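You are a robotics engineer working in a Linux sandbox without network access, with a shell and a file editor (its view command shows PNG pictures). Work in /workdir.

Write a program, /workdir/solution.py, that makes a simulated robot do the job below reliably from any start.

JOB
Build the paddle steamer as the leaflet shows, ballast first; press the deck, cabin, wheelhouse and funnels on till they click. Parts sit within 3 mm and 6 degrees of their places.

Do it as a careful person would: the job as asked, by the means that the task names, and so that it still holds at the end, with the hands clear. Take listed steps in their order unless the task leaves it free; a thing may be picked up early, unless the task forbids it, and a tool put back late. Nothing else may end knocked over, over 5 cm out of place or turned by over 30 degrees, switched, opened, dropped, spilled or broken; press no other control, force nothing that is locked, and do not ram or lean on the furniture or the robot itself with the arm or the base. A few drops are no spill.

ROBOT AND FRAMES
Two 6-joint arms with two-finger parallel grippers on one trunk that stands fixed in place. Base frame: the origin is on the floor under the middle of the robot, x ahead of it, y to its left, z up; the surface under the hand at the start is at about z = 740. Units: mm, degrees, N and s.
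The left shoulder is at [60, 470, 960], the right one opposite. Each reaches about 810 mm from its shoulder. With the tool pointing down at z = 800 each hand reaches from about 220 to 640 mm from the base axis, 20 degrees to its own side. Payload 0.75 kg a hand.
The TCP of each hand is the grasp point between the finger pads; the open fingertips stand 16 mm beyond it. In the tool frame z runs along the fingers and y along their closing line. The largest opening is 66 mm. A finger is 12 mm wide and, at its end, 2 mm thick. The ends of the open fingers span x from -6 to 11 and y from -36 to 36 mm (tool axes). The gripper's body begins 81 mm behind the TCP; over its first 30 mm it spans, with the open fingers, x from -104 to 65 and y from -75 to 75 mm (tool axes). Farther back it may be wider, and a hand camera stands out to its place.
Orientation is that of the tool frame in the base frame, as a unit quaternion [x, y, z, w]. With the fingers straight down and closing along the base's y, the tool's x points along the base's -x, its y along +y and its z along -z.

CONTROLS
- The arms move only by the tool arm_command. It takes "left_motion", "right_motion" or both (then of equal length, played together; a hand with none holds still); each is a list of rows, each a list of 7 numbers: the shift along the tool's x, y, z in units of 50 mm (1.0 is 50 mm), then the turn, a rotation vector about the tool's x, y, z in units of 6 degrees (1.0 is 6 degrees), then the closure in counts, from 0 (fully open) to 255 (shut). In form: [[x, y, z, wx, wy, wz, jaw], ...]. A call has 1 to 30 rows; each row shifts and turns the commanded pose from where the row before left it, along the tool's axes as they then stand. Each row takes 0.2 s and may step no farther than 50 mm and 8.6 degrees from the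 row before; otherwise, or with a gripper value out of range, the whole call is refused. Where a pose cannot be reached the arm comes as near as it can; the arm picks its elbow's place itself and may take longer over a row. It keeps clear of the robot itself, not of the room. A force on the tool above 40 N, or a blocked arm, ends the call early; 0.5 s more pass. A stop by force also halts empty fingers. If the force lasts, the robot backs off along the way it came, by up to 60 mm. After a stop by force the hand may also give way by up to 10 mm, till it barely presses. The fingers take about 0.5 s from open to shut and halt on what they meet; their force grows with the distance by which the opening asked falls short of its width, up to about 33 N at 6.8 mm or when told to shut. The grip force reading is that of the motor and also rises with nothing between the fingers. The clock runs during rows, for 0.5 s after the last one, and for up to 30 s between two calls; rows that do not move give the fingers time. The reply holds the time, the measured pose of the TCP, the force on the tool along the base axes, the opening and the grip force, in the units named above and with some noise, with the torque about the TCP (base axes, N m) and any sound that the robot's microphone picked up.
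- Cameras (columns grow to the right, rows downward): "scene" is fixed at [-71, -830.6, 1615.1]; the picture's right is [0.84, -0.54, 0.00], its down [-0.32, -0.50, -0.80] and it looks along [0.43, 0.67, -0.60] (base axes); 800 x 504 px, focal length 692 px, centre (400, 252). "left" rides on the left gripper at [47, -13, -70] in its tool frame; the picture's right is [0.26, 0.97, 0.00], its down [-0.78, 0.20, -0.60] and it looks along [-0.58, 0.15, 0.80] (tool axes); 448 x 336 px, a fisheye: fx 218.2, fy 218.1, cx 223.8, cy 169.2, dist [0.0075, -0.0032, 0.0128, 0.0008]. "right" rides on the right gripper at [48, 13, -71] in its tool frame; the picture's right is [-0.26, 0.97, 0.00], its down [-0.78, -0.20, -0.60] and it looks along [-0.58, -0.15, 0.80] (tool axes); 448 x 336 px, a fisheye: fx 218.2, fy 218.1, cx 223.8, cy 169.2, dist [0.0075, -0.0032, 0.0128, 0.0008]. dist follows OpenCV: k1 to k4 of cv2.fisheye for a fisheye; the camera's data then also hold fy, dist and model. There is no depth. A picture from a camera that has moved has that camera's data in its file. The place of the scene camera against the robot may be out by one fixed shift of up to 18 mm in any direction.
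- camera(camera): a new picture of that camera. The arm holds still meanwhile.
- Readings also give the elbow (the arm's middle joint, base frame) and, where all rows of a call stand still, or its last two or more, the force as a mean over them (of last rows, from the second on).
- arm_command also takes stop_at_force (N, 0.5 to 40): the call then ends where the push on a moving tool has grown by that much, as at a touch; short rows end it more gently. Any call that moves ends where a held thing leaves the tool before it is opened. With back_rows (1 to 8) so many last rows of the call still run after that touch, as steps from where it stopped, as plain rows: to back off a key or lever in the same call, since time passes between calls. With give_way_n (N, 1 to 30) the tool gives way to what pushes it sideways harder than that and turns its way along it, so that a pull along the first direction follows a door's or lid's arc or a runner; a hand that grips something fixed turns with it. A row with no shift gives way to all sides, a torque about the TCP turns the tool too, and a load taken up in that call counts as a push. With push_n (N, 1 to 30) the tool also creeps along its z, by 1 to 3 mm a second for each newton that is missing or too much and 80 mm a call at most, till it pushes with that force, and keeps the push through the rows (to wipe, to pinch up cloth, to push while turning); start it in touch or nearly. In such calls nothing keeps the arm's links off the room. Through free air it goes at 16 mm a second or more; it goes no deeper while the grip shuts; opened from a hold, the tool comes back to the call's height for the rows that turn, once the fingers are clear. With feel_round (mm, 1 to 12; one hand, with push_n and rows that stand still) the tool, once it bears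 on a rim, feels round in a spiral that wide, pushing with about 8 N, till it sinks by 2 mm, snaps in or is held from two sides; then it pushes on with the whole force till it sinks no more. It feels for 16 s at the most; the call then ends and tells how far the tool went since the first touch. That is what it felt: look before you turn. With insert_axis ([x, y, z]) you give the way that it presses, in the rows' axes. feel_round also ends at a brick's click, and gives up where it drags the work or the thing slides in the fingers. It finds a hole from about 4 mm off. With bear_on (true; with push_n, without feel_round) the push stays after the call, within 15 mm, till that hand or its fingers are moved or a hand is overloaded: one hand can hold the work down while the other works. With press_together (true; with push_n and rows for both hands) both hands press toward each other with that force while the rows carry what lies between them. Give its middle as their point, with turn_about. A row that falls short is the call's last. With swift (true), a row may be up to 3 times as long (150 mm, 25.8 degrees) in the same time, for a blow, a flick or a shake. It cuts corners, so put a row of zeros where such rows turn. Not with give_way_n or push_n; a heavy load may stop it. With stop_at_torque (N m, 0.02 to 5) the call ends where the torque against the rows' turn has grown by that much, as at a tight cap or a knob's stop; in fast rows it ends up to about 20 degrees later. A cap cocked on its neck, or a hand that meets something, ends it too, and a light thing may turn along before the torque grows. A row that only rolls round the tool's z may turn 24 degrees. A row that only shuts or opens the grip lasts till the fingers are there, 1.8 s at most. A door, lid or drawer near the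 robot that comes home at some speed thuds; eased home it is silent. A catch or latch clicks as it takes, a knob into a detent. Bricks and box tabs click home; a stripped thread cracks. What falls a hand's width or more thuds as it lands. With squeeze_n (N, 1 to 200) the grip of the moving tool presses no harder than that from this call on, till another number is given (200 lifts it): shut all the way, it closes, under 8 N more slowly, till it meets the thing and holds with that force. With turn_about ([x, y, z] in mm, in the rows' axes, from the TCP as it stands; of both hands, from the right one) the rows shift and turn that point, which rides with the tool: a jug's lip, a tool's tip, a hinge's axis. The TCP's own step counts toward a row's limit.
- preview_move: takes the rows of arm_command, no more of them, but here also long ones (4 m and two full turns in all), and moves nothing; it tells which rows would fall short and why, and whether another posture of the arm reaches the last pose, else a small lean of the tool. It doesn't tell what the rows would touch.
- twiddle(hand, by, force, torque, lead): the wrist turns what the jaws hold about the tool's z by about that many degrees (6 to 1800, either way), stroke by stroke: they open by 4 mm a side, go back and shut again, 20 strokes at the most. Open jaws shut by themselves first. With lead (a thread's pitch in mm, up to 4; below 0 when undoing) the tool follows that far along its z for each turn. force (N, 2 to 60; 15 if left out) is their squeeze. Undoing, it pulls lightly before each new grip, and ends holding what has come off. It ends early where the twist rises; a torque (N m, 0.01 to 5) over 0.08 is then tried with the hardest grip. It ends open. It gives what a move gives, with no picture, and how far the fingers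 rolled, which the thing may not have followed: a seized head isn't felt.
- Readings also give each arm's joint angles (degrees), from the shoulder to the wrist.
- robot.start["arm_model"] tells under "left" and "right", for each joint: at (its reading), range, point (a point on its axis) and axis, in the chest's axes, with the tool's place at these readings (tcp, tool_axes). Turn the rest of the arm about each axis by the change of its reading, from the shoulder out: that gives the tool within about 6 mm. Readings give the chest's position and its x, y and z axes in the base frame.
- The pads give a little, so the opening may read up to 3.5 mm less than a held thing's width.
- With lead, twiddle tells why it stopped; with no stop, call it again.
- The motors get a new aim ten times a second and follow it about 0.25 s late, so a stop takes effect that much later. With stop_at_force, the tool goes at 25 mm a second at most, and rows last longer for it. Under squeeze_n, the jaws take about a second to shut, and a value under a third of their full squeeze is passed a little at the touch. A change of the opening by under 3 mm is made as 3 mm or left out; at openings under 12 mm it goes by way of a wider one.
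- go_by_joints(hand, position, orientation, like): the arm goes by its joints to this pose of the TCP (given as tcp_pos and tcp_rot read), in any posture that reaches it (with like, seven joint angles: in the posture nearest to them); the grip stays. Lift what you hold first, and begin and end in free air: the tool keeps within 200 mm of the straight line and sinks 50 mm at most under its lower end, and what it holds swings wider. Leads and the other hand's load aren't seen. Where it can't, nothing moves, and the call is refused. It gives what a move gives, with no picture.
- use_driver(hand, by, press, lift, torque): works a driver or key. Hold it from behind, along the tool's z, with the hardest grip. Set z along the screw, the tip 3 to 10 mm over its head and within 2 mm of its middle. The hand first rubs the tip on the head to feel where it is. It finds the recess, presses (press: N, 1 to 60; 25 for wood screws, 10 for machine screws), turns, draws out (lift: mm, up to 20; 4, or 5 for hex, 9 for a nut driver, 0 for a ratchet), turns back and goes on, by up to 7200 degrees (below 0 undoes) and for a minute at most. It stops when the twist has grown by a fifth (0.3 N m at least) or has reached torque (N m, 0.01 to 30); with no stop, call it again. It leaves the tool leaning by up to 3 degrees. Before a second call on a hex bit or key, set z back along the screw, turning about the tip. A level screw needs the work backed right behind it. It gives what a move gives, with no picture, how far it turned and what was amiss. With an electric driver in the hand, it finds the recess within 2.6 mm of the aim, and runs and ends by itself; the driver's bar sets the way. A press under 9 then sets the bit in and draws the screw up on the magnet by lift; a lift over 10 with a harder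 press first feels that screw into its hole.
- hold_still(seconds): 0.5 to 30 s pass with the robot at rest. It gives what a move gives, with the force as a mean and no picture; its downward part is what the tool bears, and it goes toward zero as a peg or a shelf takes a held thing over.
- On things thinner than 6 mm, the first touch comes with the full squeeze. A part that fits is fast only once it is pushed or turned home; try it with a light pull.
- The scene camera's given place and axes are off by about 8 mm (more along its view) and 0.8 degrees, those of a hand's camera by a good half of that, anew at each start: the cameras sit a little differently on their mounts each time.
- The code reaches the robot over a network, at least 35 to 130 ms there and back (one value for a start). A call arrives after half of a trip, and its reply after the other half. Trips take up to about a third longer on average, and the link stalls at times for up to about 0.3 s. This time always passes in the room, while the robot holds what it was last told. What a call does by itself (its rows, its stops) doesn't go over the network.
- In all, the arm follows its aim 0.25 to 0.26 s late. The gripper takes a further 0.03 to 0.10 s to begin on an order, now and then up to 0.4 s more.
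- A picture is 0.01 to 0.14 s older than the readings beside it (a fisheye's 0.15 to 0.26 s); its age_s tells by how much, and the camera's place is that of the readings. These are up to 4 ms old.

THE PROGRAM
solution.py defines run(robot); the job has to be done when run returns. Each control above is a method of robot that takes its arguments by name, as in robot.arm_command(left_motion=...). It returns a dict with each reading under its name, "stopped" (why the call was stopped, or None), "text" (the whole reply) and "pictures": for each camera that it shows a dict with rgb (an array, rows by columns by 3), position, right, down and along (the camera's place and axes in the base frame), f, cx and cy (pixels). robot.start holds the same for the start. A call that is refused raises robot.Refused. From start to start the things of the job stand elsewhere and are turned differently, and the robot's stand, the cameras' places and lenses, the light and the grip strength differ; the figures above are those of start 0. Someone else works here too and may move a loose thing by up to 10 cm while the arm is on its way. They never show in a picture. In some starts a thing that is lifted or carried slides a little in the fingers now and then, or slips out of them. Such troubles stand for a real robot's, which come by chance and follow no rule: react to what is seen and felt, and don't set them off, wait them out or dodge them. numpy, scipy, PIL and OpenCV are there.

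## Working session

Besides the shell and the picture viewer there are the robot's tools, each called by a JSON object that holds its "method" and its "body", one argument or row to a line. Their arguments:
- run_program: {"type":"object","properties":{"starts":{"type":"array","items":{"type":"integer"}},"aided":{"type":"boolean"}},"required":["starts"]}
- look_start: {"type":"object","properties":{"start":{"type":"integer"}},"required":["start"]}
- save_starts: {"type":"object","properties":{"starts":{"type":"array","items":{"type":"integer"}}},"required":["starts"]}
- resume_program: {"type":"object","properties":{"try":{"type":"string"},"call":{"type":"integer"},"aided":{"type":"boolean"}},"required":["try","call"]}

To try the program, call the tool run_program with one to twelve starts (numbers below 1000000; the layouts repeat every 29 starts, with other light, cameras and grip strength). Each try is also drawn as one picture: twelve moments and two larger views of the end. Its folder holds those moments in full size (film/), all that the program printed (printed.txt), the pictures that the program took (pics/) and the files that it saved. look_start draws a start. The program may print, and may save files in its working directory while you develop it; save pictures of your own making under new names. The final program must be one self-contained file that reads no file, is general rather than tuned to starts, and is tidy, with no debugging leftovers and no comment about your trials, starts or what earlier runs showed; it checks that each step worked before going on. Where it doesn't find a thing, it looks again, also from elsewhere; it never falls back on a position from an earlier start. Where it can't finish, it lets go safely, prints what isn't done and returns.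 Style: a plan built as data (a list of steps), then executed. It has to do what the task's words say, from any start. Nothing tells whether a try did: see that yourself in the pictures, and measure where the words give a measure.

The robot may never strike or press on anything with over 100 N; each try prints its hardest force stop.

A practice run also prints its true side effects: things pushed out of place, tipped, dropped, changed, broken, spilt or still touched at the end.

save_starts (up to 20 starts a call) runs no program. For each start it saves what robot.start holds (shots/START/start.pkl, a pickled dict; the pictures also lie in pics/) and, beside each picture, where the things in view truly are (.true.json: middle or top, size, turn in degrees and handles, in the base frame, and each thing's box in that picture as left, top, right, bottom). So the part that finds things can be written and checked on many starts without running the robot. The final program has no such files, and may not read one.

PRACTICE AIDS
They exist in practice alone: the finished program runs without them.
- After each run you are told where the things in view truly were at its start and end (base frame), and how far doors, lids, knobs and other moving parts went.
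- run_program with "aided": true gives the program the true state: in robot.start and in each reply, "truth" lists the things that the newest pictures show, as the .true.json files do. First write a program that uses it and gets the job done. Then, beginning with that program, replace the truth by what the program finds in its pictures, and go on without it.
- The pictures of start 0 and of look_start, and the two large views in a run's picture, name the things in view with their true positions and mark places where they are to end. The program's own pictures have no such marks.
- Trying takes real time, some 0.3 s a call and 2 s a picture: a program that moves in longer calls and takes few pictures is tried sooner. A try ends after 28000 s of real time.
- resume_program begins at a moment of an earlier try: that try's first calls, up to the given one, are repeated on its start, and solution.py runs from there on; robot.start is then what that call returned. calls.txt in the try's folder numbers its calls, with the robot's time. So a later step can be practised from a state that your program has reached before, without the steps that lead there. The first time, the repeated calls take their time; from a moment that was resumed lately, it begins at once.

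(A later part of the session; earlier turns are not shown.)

```bash
cd /workdir; ls; wc -l src/*.py; cat src/o_build.py
```

```text
allt.pkl
build.py
dev
mont.py
pics
resume.txt
runs
shots
solution.py
src
src_016
src_020
start0
tab.py
v
    91 src/a_geom.py
   109 src/b_shape.py
   148 src/c_parts.py
   255 src/d_view.py
    69 src/e_fit.py
    58 src/f_search.py
   210 src/g_arm.py
   128 src/h_room.py
   137 src/j_scan.py
    75 src/k_ways.py
   164 src/l_survey.py
   184 src/m_grips.py
    48 src/n_plan.py
   413 src/o_build.py
  2089 total
# ---------------------------------------------------------------- handling the parts

FIRM = doubt([0.6, 0.3, 0.6], [0.7, 1.2, 0.7])      # of a part's pose in the fingers
SLID = doubt([1, 0.4, 1], [2.5, 4, 2])
SWUNG = doubt([5, 0.5, 5], [3, 15, 3])
FIRST = 3                                           # a score that makes a part the first of its kind to be taken
STRUCTURE = ("hull", "wheel", "deck", "cabin")      # the parts that show best where the boat is
WIDE_SIDE = 19.65                                   # a wider opening than this holds a ballast block by its height


def apart(thing, points):
    return all(np.linalg.norm(thing.middle - point) > 18 for point in points)


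def way_out(thing, tool):
    """How far the tool has to draw back for its fingertips to be clear of a part between them."""
    points = apply(inverse(tool), thing.skin)
    return max(25, PAD[2] + 12 - points[np.linalg.norm(points[:, :2], axis=1) < 25, 2].min(initial=0))


def back_off(arm, thing, opening):
    arm.set_opening(opening)
    arm.slide(arm.tool @ pose(-Z * way_out(thing, arm.tool)))


def grip_on(arm, thing, pinch):
    """A part's pose in the fingers that have just shut on it, and so have squared and centred it."""
    held = inverse(arm.tool) @ thing.frame
    centre, axis = pose(apply(held, pinch.centre)), held[:3, :3] @ pinch.axis
    held = shifted(centre @ pose(rotation=swing(axis, Y * np.sign(axis[1]))) @ inverse(centre) @ held, -Y * centre[1, 3])
    if thing.kind.name == "ballast" and not pinch.axis[0] and (arm.gap > WIDE_SIDE) != bool(pinch.axis[2]):
        return held @ QUARTER_ROLL, replace(pinch, rough=not pinch.rough)
    return held, pinch


def regard(room, arm, view):
    """How the part sits in the fingers now; takes note if it has slid or swung."""
    thing, tool = arm.load, arm.tool
    if arm.gap < 0.4 * arm.pinch.width:
        raise Mishap(f"the {thing.kind.name} has left the fingers")
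    guess, others = tool @ arm.grip, [other.solid for other in room.things if other is not thing]
    change = lever(guess[:3, 3] - apply(tool, PAD)) @ np.kron(np.eye(2), tool[:3, :3])

    def judge(prior, schedule, start, handicap):
        found = fit([view], [(thing.kind.shape, pose())], guess, change @ prior @ change.T, schedule, others, start=start)
        return found.quality + cover(view, thing.kind, found.frame, others)[0] - handicap, found.frame

    downs = np.c_[[arm.plumb, -tool[2, :3]] * (X + Z), np.zeros((2, 3))]
    down = tool[:3, :3] @ unit(downs.sum(0)[:3])
    found = [judge(FIRM, NEAR, guess, 0)]
    found += [judge(SLID + 12 * downs.T @ downs, MEDIUM, shifted(guess, down * depth), 0.08) for depth in (-2, 4, 10)]
    found += [judge(SWUNG, FAR[1:], shifted(guess, down * depth), 0.3) for depth in (0, 15)]
    best = int(np.argmax([score for score, _ in found]))
    trace("held", thing.kind.name, best=best, q=np.array([s for s, _ in found]), change=np.linalg.solve(change, difference(found[best][1], guess)), grip=arm.grip, plumb=arm.plumb)  # DEV
    thing.frame = found[best][1]
    if best:
        arm.grip = inverse(tool) @ thing.frame
    return inverse(tool) @ thing.frame


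def sight_boat(room, views):
    """Brings the boat's place up to date. False if the pictures show something else where it should be."""
    hull, main = room.boat[0], [thing for thing in room.boat if thing.kind.name in STRUCTURE]
    guess = pose([*hull.frame[:2, 3], TABLE], turn(Z * heading(hull.frame[:3, 0])))
    found = fit(views, [(thing.kind.shape, inverse(hull.frame) @ thing.frame) for thing in main], guess,
                doubt([4, 4, 1.5], [0.7, 0.7, 2]), FAR[2:], [thing.solid for thing in room.things if thing not in main],
                WOBBLE if len(views) > 1 else None)
    trace("boat", "", q=found.quality, length=found.length, moved=difference(found.frame, hull.frame), z=found.frame[2, 3] - TABLE)  # DEV
    if found.quality < (0.2 if any(thing.kind.name == "deck" for thing in main) else 0.45):
        return found.length < 250
    room.move_boat(found.frame)
    return True


def boat_by_colour(room, views):
    """The place round its last one at which the pictures show most of the boat's colours."""
    old = best = room.boat[0].frame
    points, steps = np.vstack([thing.skin for thing in room.boat]), np.mgrid[-10:11, -10:11, -5:6].reshape(3, -1).T
    for shift, yaw in ((12, 6), (3, 2)):
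        frames = pose(best[:3, 3] + steps * [shift, shift, 0], turns(Z, steps[:, 2] * yaw) @ best[:3, :3])
        total = -1e-4 * abs(steps).sum(1)
        for view in views:
            eye = apply(old @ inverse(best), view.eye)
            rays = unit(points[::len(points) // 600] - eye)
            distance, paints, _ = cast(eye, rays, [thing.solid for thing in room.boat])
            telling = (paints != "") & (paints != "tan")
            probes = apply(inverse(old), eye + rays[telling] * distance[telling, None])
            pixels = view.project(apply(frames, probes)).swapaxes(0, 1)
            total += ((view.likeness(pixels, paints[telling]) - 0.3) * view.shows(pixels) * sample(view.open, pixels)).mean(0)
        best = frames[total.argmax()]
    return best


def carrier_pose(room, views, parent):
    """The pose of a part of the boat; the small ones sit with some play, and are looked at by themselves."""
    if parent.kind.name in STRUCTURE:
        return parent.frame
    own = fit(views[-1:], [(parent.kind.shape, pose())], parent.frame, doubt([0.6, 0.6, 0.2], [1.5, 1.5, 0.1]), MEDIUM,
              [thing.solid for thing in room.things if thing is not parent])
    trace("parent", parent.kind.name, q=own.quality, moved=difference(own.frame, parent.frame))  # DEV
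    return own.frame


class Builder:
    def __init__(self, robot):
        self.room, self.arms = Room(), [Arm(robot, name) for name in ("left", "right")]
        self.fitted = {}        # the part of each step that is done
        self.boat_lost = False
        self.troubles = []      # where parts lay that could not be taken

    # Looking

    def only(self, arm):
        """Gets the other arm out of the way."""
        park(self.room, self.arms[arm is self.arms[0]])
        return arm

    def watch(self, point, distance, count, earlier=()):
        """Pictures of a point from new sides, by the nearest empty hand that can look there."""
        views = []
        for arm in sorted(self.arms, key=lambda arm: np.linalg.norm(point - arm.shoulder) + 60 * arm.parked):
            if not (views or arm.load) and viewpoint(self.room, arm, point, distance) is not None:
                for _ in range(count):
                    views.append(look(self.room, self.only(arm), point, distance, [*earlier, *views]))
        return views

    def find(self, kind, besides=()):
        """A loose part of that kind, just seen from close by. Each round of the table asks less of its looks."""
        room, earlier = self.room, []
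        for least in kind.least - np.array([0, 0.12, 0.24]):
            spots, doubted = [spot for arm in self.arms for spot in table_spots(arm)], []
            while spots:
                options = [thing for thing in room.lying(kind) if len(doubted) < 6 and apart(thing, [*besides, *doubted])]
                thing = min(options, default=None, key=lambda thing: sum(not apart(thing, [at]) for at in self.troubles))
                if thing:
                    point = thing.middle
                    views = self.watch(point, 120 + 0.5 * kind.shape.radius, 2, earlier)
                    review(room, views, thing)
                    trace("find", kind.name, views, [(t.kind.name, t.frame, t.score) for t in room.loose], score=[round(t.score, 2) for t in room.lying(kind)])  # DEV
                    for thing in sorted(room.lying(kind), key=lambda thing: not apart(thing, self.troubles)):
                        if np.linalg.norm(thing.middle - point) < 45 and thing.score > least and apart(thing, besides):
                            return thing
                    doubted.append(point)
                    spots = [point, *sorted(spots, key=lambda spot: np.linalg.norm(spot - point))]
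                else:
                    views = self.watch(spots.pop(0), 235, 1, earlier)
                    review(room, views)
                    trace("seek", kind.name, views, [(t.kind.name, t.frame, t.score) for t in room.loose])  # DEV
                earlier = (earlier + views)[-6:]
        raise Impasse(f"no {kind.name} was found")

    def count_parts(self):
        """Looks closer till every part is accounted for, so that none stands unseen in the arms' way."""
        for kind in (KINDS[name] for name in SEARCH_ORDER):
            sure = [thing.middle for thing in self.room.lying(kind) if thing.score > kind.least + 0.25]
            with suppress(Impasse, Mishap):
                while len(sure) < kind.count:
                    sure.append(self.find(kind, sure).middle)
        trace("counted", "", [], [(t.kind.name, t.frame, t.score) for t in self.room.loose])  # DEV

    def find_boat(self):
        """Looks for the boat round where it last stood."""
        room, views = self.room, []
        for distance in (260, 200):
            views += self.watch(room.boat[0].middle, distance, 2, views)
            trace("reboat", "", views[-2:], [(t.kind.name, t.frame, 0) for t in room.boat], moved=difference(boat_by_colour(room, views[-2:]), room.boat[0].frame))  # DEV
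            room.move_boat(boat_by_colour(room, views[-2:]))
            self.boat_lost = not sight_boat(room, views[-2:])
            if not self.boat_lost:
                return
        raise Mishap("the boat was not found")

    def confirm(self, step, views):
        """Makes sure that a step's part sits in its place, with a closer look if need be; else it counts as loose."""
        room, thing = self.room, self.fitted[step.name]
        for again in (False, True):
            views = self.watch(thing.middle, 120, 2) if again else views
            if not views:
                continue
            sight_boat(room, views)
            place = carrier_pose(room, views, self.fitted[step.on]) @ step.place
            seen = weigh(room, views, thing.kind, place, doubt([2, 2, 1.5], 4), but=thing)
            off = difference(seen.frame, place)
            trace("check", step.name, views, [(thing.kind.name, seen.frame, 0)], score=seen.score, off=off)  # DEV
            if seen.score > 0.45 and np.linalg.norm(off[:3]) < 2.7 and np.linalg.norm(off[3:]) < 5:
                return
        del self.fitted[step.name]
        room.boat.remove(thing)
        room.loose.append(thing)
        thing.score = FIRST
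        raise Mishap(f"the {step.name} is not in its place")

    # Handling

    def pick(self, route):
        room, thing = self.room, route.thing
        self.troubles.append(thing.middle)
        arm, thing.frame, grip, pinch = route.best_grip()
        kind, tool = thing.kind, thing.frame @ grip
        openings = np.minimum(pinch.width + np.array([22, 16, 10]), WIDEST)
        tools = np.array([tool] * len(openings))
        spare = np.minimum(clearance(tools, openings, room.obstacles(thing), 4), 2 * room.headroom(gripper_corners(tools, openings)))
        opening = openings[spare.argmax()]
        room.failed.append(tool)
        self.only(arm).set_opening(opening, at_once=False)
        travel(room, arm, tool @ pose(-Z * way_out(thing, tool)))

        view = arm.snap()
        seen = weigh(room, [view], kind, thing.frame, thing.covariance + doubt([2, 2, 0.6], 0.7), but=thing)
        trace("last", kind.name, [view], [(kind.name, seen.frame, seen.score)], score=seen.score, moved=difference(seen.frame, thing.frame), cost=route.cost, tilt=angle_between(tool[:3, 2], -Z))  # DEV
        if seen.score < 0.66 * thing.score:
            raise Mishap(f"the {kind.name} is not where it was")
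        thing.frame, tool = seen.frame, seen.frame @ grip
        spare = room.headroom(gripper_corners(tool[None], opening))[0]
        if spare < 2.5:     # so low a grip needs the table's true height: the fingertips feel for it
            arm.slide(shifted(tool, 2 * Z))
            arm.slide(shifted(tool, -(spare + 2.5) * Z), 3)
            rise, sight = room.headroom(gripper_corners(arm.tool[None], opening))[0], view.eye - thing.middle
            thing.frame = shifted(thing.frame, sight / sight[2] * np.clip(rise, -2, 7))
            tool = thing.frame @ grip
            trace("touch", kind.name, spare=spare, rise=rise, F=np.array(_R.last[arm.name + "_force"]))  # DEV
        arm.slide(tool)
        arm.settle(tool, PAD, 0.8, 1)
        arrived = np.linalg.norm(apply(arm.tool, PAD) - apply(tool, PAD)) < 4
        before = arm.tool  # DEV
        if arrived:
            arm.set_opening(0)
        trace("grip", kind.name, gap=arm.gap, width=pinch.width, miss=difference(inverse(tool) @ before, pose()), shut=difference(inverse(before) @ arm.tool, pose()))  # DEV
        if not max(-5, -0.6 * pinch.width) < arm.gap - pinch.width < 3:
            back_off(arm, thing, opening)
            raise Mishap(f"the fingers missed the {kind.name}")

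        room.failed.pop()
        self.troubles.pop()
        if kind.name == "lifebuoy" and kind.lowest(thing.frame) > room.ground(thing.middle) + STAND / 2:
            room.stands.append(Thing(KINDS["stand"], pose(np.r_[thing.middle[:2], kind.lowest(thing.frame)])))
        arm.grip, arm.pinch = grip_on(arm, thing, pinch)
        arm.load, arm.plumb, arm.tries, arm.clicked = thing, -tool[2, :3], 0, False
        room.loose.remove(thing)
        room.held.append(thing)
        arm.slide(raised(arm, arm.tool, arm.tool[2, 3] + 30))
        return arm

    def release(self, arm, among):
        thing, arm.load = arm.load, None
        self.room.held.remove(thing)
        among.append(thing)
        back_off(arm, thing, arm.pinch.width + 8)

    def put_down(self, arm, frame):
        room, thing = self.room, arm.load
        room.failed.append(frame @ inverse(arm.grip))
        travel(room, self.only(arm), shifted(frame, 25 * Z) @ inverse(arm.grip))
        view = arm.snap()
        tool = frame @ inverse(regard(room, arm, view))
        trace("put", arm.load.kind.name, [view], [(arm.load.kind.name, arm.load.frame, 0)], tilt=angle_between(tool[:3, 2], -Z), at=frame[:3, 3])  # DEV
        arm.slide(shifted(tool, 5 * Z))
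        arm.slide(shifted(tool, -1.5 * Z), 3)
        trace("down", "", miss=difference(arm.tool, tool))  # DEV
        arm.follow([arm.joints])
        room.failed.pop()
        thing.score = FIRST
        self.release(arm, room.loose)

    def aim(self, arm, step, twin):
        """The tool's pose at which the part is seated, by a new picture; and that picture."""
        room, view = self.room, arm.snap()
        held = regard(room, arm, view)
        self.boat_lost = not sight_boat(room, [view])
        if self.boat_lost:
            trace("lost", step.name, [view], [(t.kind.name, t.frame, 0) for t in room.held + room.boat])  # DEV
            raise Mishap("the boat is not where it was")
        seat = carrier_pose(room, [view], self.fitted[step.on]) @ step.place @ twin @ inverse(held)
        trace("aim", step.name, [view], [(t.kind.name, t.frame, 0) for t in room.held + room.boat], off=difference(arm.tool @ held, seat @ held))  # DEV
        return seat, view

    def sidestep(self, arm, view):
        """The pose near by from which the camera sees most of the hull past the part in the fingers."""
        hull, tool = self.room.boat[0], arm.tool
        shifts = [shift for shift in turns(Z, np.arange(0, 360, 30)) @ (65 * X) if arm.strain(shifted(tool, shift)) < 1
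                  and self.room.headroom(gripper_corners(shifted(tool, shift)[None], arm.gap)) > 10]
        return shifted(tool, max(shifts, default=0, key=lambda shift: Edges(
            view, hull.kind.shape, shifted(hull.frame, -shift), [arm.load.solid]).lengths.sum()))

    def insert(self, arm, step, twin):
        """Lowers the part on to its seat, watching as it goes, and presses it home if it has to click."""
        room = self.room
        seat = self.fitted[step.on].frame @ step.place @ twin @ inverse(arm.grip)
        foot = apply(arm.grip @ inverse(twin), (0, 0, 0))

        def off():
            return apply(arm.tool, foot) - apply(seat, foot)

        arm.tries += 1
        travel(room, self.only(arm), shifted(seat, Z * (step.entry + 22)))
        seat, view = self.aim(arm, step, twin)
        if step.hides:
            travel(room, arm, self.sidestep(arm, view))
            seat, _ = self.aim(arm, step, twin)
            travel(room, arm, shifted(seat, Z * (step.entry + 22)))
        arm.slide(shifted(seat, Z * (step.entry + 4)), 8)
        arm.settle(shifted(seat, Z * (step.entry + 4)), foot)
        seat, _ = self.aim(arm, step, twin)
        if np.linalg.norm(off()[:2]) > 0.5:
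            arm.settle(shifted(seat, Z * (step.entry + 4)), foot)
        trace("over", "", off=off())  # DEV
        arm.slide(shifted(seat, Z * (step.entry - 5)), 3)
        trace("in", "", off=off(), want=step.entry - 5)  # DEV
        if off()[2] > step.entry - 2.5:
            arm.feel_in()
            trace("felt", "", off=off())  # DEV
        if off()[2] < step.entry - 2.5:
            arm.slide(shifted(seat, -2 * Z), 4)
            trace("seat", "", off=off())  # DEV
            if step.click:
                arm.press()
        if not (arm.clicked if step.click else off()[2] < 3.5):
            self.boat_lost = arm.tries == 2
            raise Mishap(f"the {step.name} does not go home")

    # The steps

    def attempt(self, step):
        """Brings the step's part to its place, or to where it can be gripped better."""
        room, kind = self.room, KINDS[step.kind]
        arm = next((arm for arm in self.arms if arm.load), None)
        if not (arm and arm.clicked and step.click):
            if self.boat_lost:
                self.find_boat()
            thing = arm.load if arm else self.find(kind)
            goal = self.fitted[step.on].frame @ step.place if step.on else berth(room, thing)
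            if not (step.on or arm) and (abs(difference(thing.frame, goal)) < [25, 20, 5, 5, 5, 10]).all():
                room.loose.remove(thing)
                room.boat.append(thing)
                self.fitted[step.name] = thing
                return
            route = Route(room, self.arms, thing, goal, bool(step.on))
            arm = arm or self.pick(route)
            frame, final = route.best_destination(arm)
            if not (final and step.on):
                return self.put_down(arm, frame)
            self.insert(arm, step, inverse(goal) @ frame)
        thing = self.fitted[step.name] = arm.load
        thing.frame = self.fitted[step.on].frame @ step.place
        self.release(arm, room.boat)
        views = [arm.snap()]
        if step.click:
            self.boat_lost = not sight_boat(room, views)
        else:
            self.confirm(step, views)

    def take_stock(self):
        """A part that has left the fingers is taken to lie below them."""
        for arm in self.arms:
            if arm.load and arm.gap < 0.4 * arm.pinch.width:
                thing, arm.load = arm.load, None
                spot = np.r_[thing.middle[:2], self.room.ground(thing.middle)]
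                thing.frame, thing.score = thing.kind.resting(thing.frame[:3, :3], spot), FIRST
                self.room.held.remove(thing)
                self.room.loose.append(thing)

    def carry_out(self, step):
        for _ in range(16):
            if step.name in self.fitted:
                return
            checkpoint(self, step)  # DEV
            try:
                self.take_stock()
                self.attempt(step)
            except Mishap as mishap:
                trace("MISHAP", str(mishap))  # DEV
                print(f"{step.name}: {str(mishap)[:90]}")
        if step.name not in self.fitted:
            raise Impasse(f"the {step.name} could not be fitted")

    def inspect(self, steps):
        """Looks the finished boat over; a part that has been knocked out of its place is undone again."""
        views = self.watch(self.room.boat[0].middle + 30 * Z, 190, 3)
        for step in steps:
            if step.shows and not step.click and step.on in self.fitted:
                try:
                    thing = self.fitted[step.name]
                    self.confirm(step, best_views(views, thing.middle, thing.kind.shape.radius))
                except Mishap as mishap:
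                    trace("MISHAP", str(mishap))  # DEV
                    print(mishap)

    def withdraw(self):
        """Puts down what a hand still holds, and gets both arms out of the way."""
        for arm in self.arms * 3:
            with suppress(Mishap):
                self.take_stock()
                if arm.load:
                    self.put_down(arm, resting_place(self.room, arm))
                park(self.room, arm)


def run(robot):
    builder = Builder(robot)
    try:
        survey(builder.room, builder.arms)
        builder.count_parts()
        for _ in range(3):
            for step in PLAN:
                builder.carry_out(step)
            builder.inspect(PLAN)
            if len(builder.fitted) == len(PLAN):
                break
    except (Impasse, Mishap) as reason:
        print(f"Stopping: {reason}.")
    builder.withdraw()
    undone = [step.name for step in PLAN if step.name not in builder.fitted]
    print("Not done: " + ", ".join(undone) if undone else "The paddle steamer is built.")
```

```bash
cd /workdir; cat src/m_grips.py src/n_plan.py
```

```text
# ---------------------------------------------------------------- how to take hold of the parts

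PAD = np.array([3.4, 0, 16])        # the middle of the fingertips, in the tool's axes
TRIES = 4                           # how often a part is offered up before it is gripped anew
REGRIP = 2.5                        # what it costs to put a part down and take it again
UNSTEADY = {("mast", UPRIGHT), ("wheel", (30, 0, 0))}      # no part is put down like this


@dataclass
class Pinch:
    """A line along which the fingers can close on a part."""
    centre: tuple
    axis: np.ndarray
    width: float
    depth: float = 5        # how far the fingertips reach beyond the line
    cost: float = 0
    rough: bool = False     # good enough to move the part on the table, not to fit it


def wall_pinches():
    middle = inset(OUTLINE, 1.75)
    walls = [(a + (b - a) * share, unit(b - a)) for a, b in zip(middle, np.roll(middle, -1, 0))
             for share in ((0.1, 0.25, 0.5, 0.75, 0.9) if np.linalg.norm(b - a) > 100 else (0.5,))]
    return [Pinch((*at, RIM - 9), np.cross(Z, [*along, 0]), 3.5, 6, np.linalg.norm(at + [15, 0]) / 30 - 1.4) for at, along in walls]


def all_round(centre, *details):
    return [Pinch(centre, turn(Z * yaw) @ X, *details) for yaw in range(0, 180, 15)]


PINCHES = {
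    "hull": wall_pinches(),
    "ballast": [Pinch((0, 0, 15), Y, 20), Pinch((7, 0, 11), Y, 20, cost=1), Pinch((0, 0, 15), X, 30, rough=True),
                Pinch((0, 4, 11), X, 30, rough=True), Pinch((0, 5, 10), Z, 21, rough=True)],
    "wheel": [Pinch((18, 0, 0), Z, 50.6), Pinch((0, 0, 23.6), X, 52, cost=3, rough=True)],
    "deck": [Pinch((-14, 0, 8), Y, 38.3), Pinch((6, 0, 8), Y, 38.3, cost=0.6), *all_round((78, 0, 9.5), 16.2, 4, 1, True),
             *all_round((-88, 24, 9.5), 8.6, 4, 2.5, True), *all_round((-88, -24, 9.5), 8.6, 4, 2.5, True)],
    "barrel": [Pinch((0, 0, 19), Y, 20.2)],
    "lifebuoy": [Pinch((0, 0, 4.9), Y, 30, depth=3)],
    "cabin": [Pinch((0, 0, 17), Y, 45.5), Pinch((28, 0, 36), X, 20.3, 3, 2, True), Pinch((10, 17, 14.6), Z, ROOF, 5, 2, True),
              Pinch((10, -17, 14.6), Z, ROOF, 5, 2, True), *all_round((-4, 0, 38), 12.7, 4, 1, True)],
    "funnel": [Pinch((0, 0, 26), Y, 20), Pinch((0, 0, 22), Y, 20, 2.5, 1), Pinch((0, 0, 23), Z, 46, 0, 3, True)],
    "wheelhouse": [Pinch((0, 0, 17), Y, 37), Pinch((0, 0, 17), X, 29, cost=0.3), Pinch((0, 8, 15), Z, 30, cost=2, rough=True)],
    "mast": [Pinch((0, 0, 42), Y, 12), Pinch((0, 0, 60), Y, 12, cost=0.3)],
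    "funnel top": [Pinch((0, 0, 8.5), Y, 22, depth=4.5)],
    "pennant": [Pinch((0, 0, 13), Y, 12), Pinch((0, 0, 10.9), Z, 21.8, 3, 1, True),
                *(Pinch((0, 0, 14), turn(Z * yaw) @ X, 12, -1, 2, True) for yaw in (-34, 34))],
}


class Grips:
    """All the tool poses, in a part's axes, with which its pinches can be made."""

    def __init__(self, kind):
        frames, pinches = [], []
        for pinch, sign, pitch in itertools.product(PINCHES[kind.name], (1, -1), np.arange(0, 360, 7.5)):
            y, z = sign * pinch.axis, -X if abs(pinch.axis[2]) > 0.5 else -Z
            rotation = np.c_[np.cross(y, z), y, z] @ turn(Y * pitch)
            frames.append(pose(pinch.centre + rotation @ (pinch.depth * Z - PAD), rotation))
            pinches.append(pinch)
        free = clearance(np.array(frames), np.array([pinch.width + 3 for pinch in pinches]), kind.skin) > 0
        self.frames, self.pinches = np.array(frames)[free], [pinch for pinch, ok in zip(pinches, free) if ok]
        self.widths, self.costs, self.rough = np.array([(pinch.width, pinch.cost, pinch.rough) for pinch in self.pinches]).T


def effort(room, arm, frames, grips, openings, points, fussy=1, rough=False):
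    """What it costs to have the tool in each grip on a part in each of the poses; infinite where it cannot be done.

    The points are those of the things in the way; a rough reckoning takes the gripper's body for a ball.
    """
    tilt, slope = (np.degrees(np.arccos(np.clip(-frames[:, 2, :3] @ grips[:, :3, axis].T, -1, 1))) for axis in (2, 1))
    slope, result = abs(slope - 90), np.full(tilt.shape, np.inf)
    row, column = np.nonzero((tilt < 54) & (slope < 26))
    tools = frames[row] @ grips[column]
    costs = arm.strain(tools) + arm.strain(shifted(tools, 15 * Z - 15 * tools[:, :3, 2]))
    costs += fussy * (tilt[row, column] / 50) ** 2 + (slope[row, column] / 22) ** 2
    for failed in room.failed:
        costs += 2 * np.exp(-(((tools - failed) / [0.55, 0.55, 0.55, 20]) ** 2).sum((1, 2)))
    row, column, tools, costs = (values[np.isfinite(costs)] for values in (row, column, tools, costs))
    corners = gripper_corners(tools, openings[column])
    tips, body = room.headroom(corners[:, :16]), room.headroom(corners[:, 16:])
    costs += np.where((tips > 0.4) & (body > 4), np.exp(-tips / 1.5) + 2 * np.exp(-body / 8), np.inf)
    possible = np.isfinite(costs)
    if rough:
        spare = cKDTree(points[::5]).query(apply(tools[possible], [(-20, 0, -130)])[:, 0], distance_upper_bound=130)[0]
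        costs[possible] += np.maximum(130 - spare, 0) / 8
    else:
        spare = clearance(tools[possible], openings[column[possible]], points)
        costs[possible] += np.where(spare > 0.8, 3 * np.exp(-spare / 3.5), np.inf)
    result[row, column] = costs
    return result


def stopovers(room, arm, thing):
    """Poses on the bare table, well within the arm's reach, in which a part can be put down."""
    kind, others = thing.kind, cKDTree(room.obstacles(thing)[:, :2])
    spots = np.array([[x, y * arm.side, TABLE] for x in range(240, 600, 20) for y in range(0, 481, 20)], float)
    worth = np.minimum(others.query(spots[:, :2])[0] - kind.shape.radius, 110)
    worth -= 0.35 * abs(np.linalg.norm((spots - arm.shoulder)[:, :2], axis=1) - 360)
    attitudes = np.array([kind.resting(turn(Z * yaw) @ turn(rest), 0 * Z) for rest in kind.rests
                          if rest != INVERTED and (kind.name, rest) not in UNSTEADY
                          for yaw in range(0, 360 if kind.folds or rest != UPRIGHT else 1, 15 if kind.folds else 30)])
    corners = kind.shape.corners[ConvexHull(kind.shape.corners).vertices]
    outlines, taken, found = apply(attitudes, np.vstack([corners, kind.skin[::40]])), [], []
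    for spot in spots[np.argsort(-worth)]:
        if len(taken) < 3 and all(np.linalg.norm(spot - other) > 70 for other in taken) and room.ground(spot, 20) == TABLE:
            points = outlines + spot
            free = (others.query(points[..., :2])[0] > 25) & (room.ground(points, 10) == TABLE)
            free = (free & (points[..., 0] > TABLE_FROM[0] + 50) & (abs(points[..., 1]) < TABLE_TO[1] - 190)).all(1)
            if free.mean() > 0.3:
                taken.append(spot)
                found += list(shifted(attitudes[free], spot))
    return found


def resting_place(room, arm):
    """The easiest pose in which to leave the part that an arm holds."""
    thing, grip, opening = arm.load, inverse(arm.grip)[None], np.array([arm.pinch.width + 10])
    frames = np.reshape([stop @ thing.kind.twins() for stop in stopovers(room, arm, thing)], (-1, 4, 4))
    costs = effort(room, arm, frames, grip, opening, room.obstacles(thing))
    if not np.isfinite(costs).any():
        raise Mishap(f"there is no place for the {thing.kind.name}")
    return frames[costs.argmin()]


class Route:
    """The cheapest way to bring a part to its goal, putting it down on the way to grip it anew where that helps."""

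    def __init__(self, room, arms, thing, goal, fitting):
        self.room, self.arms, self.thing, self.fitting = room, arms, thing, fitting
        kind = thing.kind
        self.grips, self.twins = Grips(kind), kind.twins()
        self.goals = goal @ self.twins
        self.stops = {arm: stopovers(room, arm, thing) for arm in arms}
        self.onward, self.from_stop = {}, {}
        for arm in arms:
            direct = self.at_goal(arm, self.grips.frames, self.grips.widths, self.grips.rough).min(0)
            at_stops = self.at_stops(arm, self.grips.frames, self.grips.widths).min(1)
            self.onward[arm] = direct + self.grips.costs
            for _ in range(3):
                self.from_stop[arm] = (at_stops + self.onward[arm]).min(1) + REGRIP
                by_stop = (at_stops + self.from_stop[arm][:, None]).min(0, initial=np.inf)
                self.onward[arm] = np.minimum(direct, by_stop) + self.grips.costs

    def near(self, frame):
        points = self.room.obstacles(self.thing)
        return points[np.linalg.norm(points - frame[:3, 3], axis=1) < 330]

    def at_goal(self, arm, grips, widths, rough):
        costs = effort(self.room, arm, self.goals, grips, widths + 7, self.near(self.goals[0]), 1 + 8 * self.fitting)
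        return np.where(rough * self.fitting > 0, np.inf, costs)

    def at_stops(self, arm, grips, widths):
        frames = np.reshape([stop @ self.twins for stop in self.stops[arm]], (-1, 4, 4))
        costs = effort(self.room, arm, frames, grips, widths + 10, self.room.obstacles(self.thing), rough=True)
        return costs.reshape(-1, len(self.twins), len(grips))

    def best_grip(self):
        """The arm to take the part with, the tool's pose for that, and the pinch."""
        frames, best = self.thing.frame @ self.twins, (np.inf,)
        for arm in self.arms:
            useful = np.flatnonzero(np.isfinite(self.onward[arm]))
            costs = effort(self.room, arm, frames, self.grips.frames[useful], self.grips.widths[useful] + 10,
                           self.near(self.thing.frame)) + self.onward[arm][useful]
            if costs.size and costs.min() < best[0]:
                twin, grip = np.unravel_index(costs.argmin(), costs.shape)
                best = (costs.min(), arm, frames[twin], self.grips.frames[useful[grip]], self.grips.pinches[useful[grip]])
        if len(best) == 1:
            raise Mishap(f"the {self.thing.kind.name} cannot be gripped where it lies")
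        self.cost = best[0]  # DEV
        return best[1:]

    def best_destination(self, arm):
        """Where to bring the part as the arm holds it: a pose, and whether that is the goal."""
        grip, width = inverse(arm.grip)[None], np.array([arm.pinch.width])
        direct = self.at_goal(arm, grip, width, arm.pinch.rough)[:, 0] + 100 * (arm.tries >= TRIES)
        by_stop = self.at_stops(arm, grip, width)[..., 0] + self.from_stop[arm][:, None]
        for number in np.argsort(by_stop, None)[:np.sum(by_stop < direct.min())]:
            frame = self.stops[arm][number // len(self.twins)] @ self.twins[number % len(self.twins)]
            if clearance(frame @ grip, width + 10, self.near(frame))[0] > 12:
                return frame, False
        if np.isinf(direct.min()):
            raise Mishap(f"the {self.thing.kind.name} cannot be brought anywhere as it is held")
        return self.goals[direct.argmin()], True
# ---------------------------------------------------------------- the plan


@dataclass
class Step:
    name: str
    kind: str
    on: str = None          # the earlier step whose part carries this one
    at: tuple = (0, 0, 0)   # its place, in that part's axes
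    entry: float = 0        # how far above that place it first meets its socket or peg
    click: bool = False
    turned: tuple = UPRIGHT
    hides: bool = False     # in the fingers, it hides the boat from the camera
    shows: bool = True      # it can still be seen on the finished boat

    @property
    def place(self):
        return pose(self.at, turn(self.turned))


PLAN = [
    Step("hull", "hull", shows=False),
    Step("fore ballast", "ballast", "hull", (BALLAST_BAYS[1], 0, FLOOR), 6.5, shows=False),
    Step("aft ballast", "ballast", "hull", (BALLAST_BAYS[0], 0, FLOOR), 6.5, shows=False),
    Step("paddle wheel", "wheel", "hull", AXLE, 17, turned=ON_SIDE),
    Step("deck", "deck", "hull", (0, 0, DECK), 7, click=True, hides=True),
    Step("port barrel", "barrel", "deck", (44, 22, 0), 6.6),
    Step("starboard barrel", "barrel", "deck", (44, -22, 0), 6.6),
    Step("port lifebuoy", "lifebuoy", "deck", (-88, 24, 0), 16.2),
    Step("starboard lifebuoy", "lifebuoy", "deck", (-88, -24, 0), 16.2),
    Step("cabin", "cabin", "deck", (-24, 0, 0), 16, click=True),
    Step("aft funnel", "funnel", "cabin", (-31, 0, ROOF), 14.8, click=True),
    Step("fore funnel", "funnel", "cabin", (-4, 0, ROOF), 14.8, click=True),
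    Step("wheelhouse", "wheelhouse", "cabin", (28, 0, ROOF), 9.3, click=True),
    Step("mast", "mast", "deck", (78, 0, 0), 16),
    Step("aft funnel top", "funnel top", "aft funnel", (0, 0, 35.6), 10.4),
    Step("fore funnel top", "funnel top", "fore funnel", (0, 0, 35.6), 10.4),
    Step("pennant", "pennant", "mast", (0, 0, 70.3), 25.7),
]


def berth(room, hull):
    """A place for the hull at which both hands reach it from above, clear of the other parts."""
    places = np.array([pose([x, y, TABLE], turn(Z * -90)) for x in range(260, 321, 10) for y in (-50, -40, -30)])
    others = cKDTree(room.obstacles(hull)[:, :2])
    outlines = apply(places, hull.kind.skin[::5])
    free = others.query(outlines[..., :2])[0].min(1) * (room.ground(outlines, 6).max(1) == TABLE)
    return places[(np.minimum(free, 45) - 0.3 * np.linalg.norm(places[:, :2, 3] - [280, -40], axis=1)).argmax()]
```

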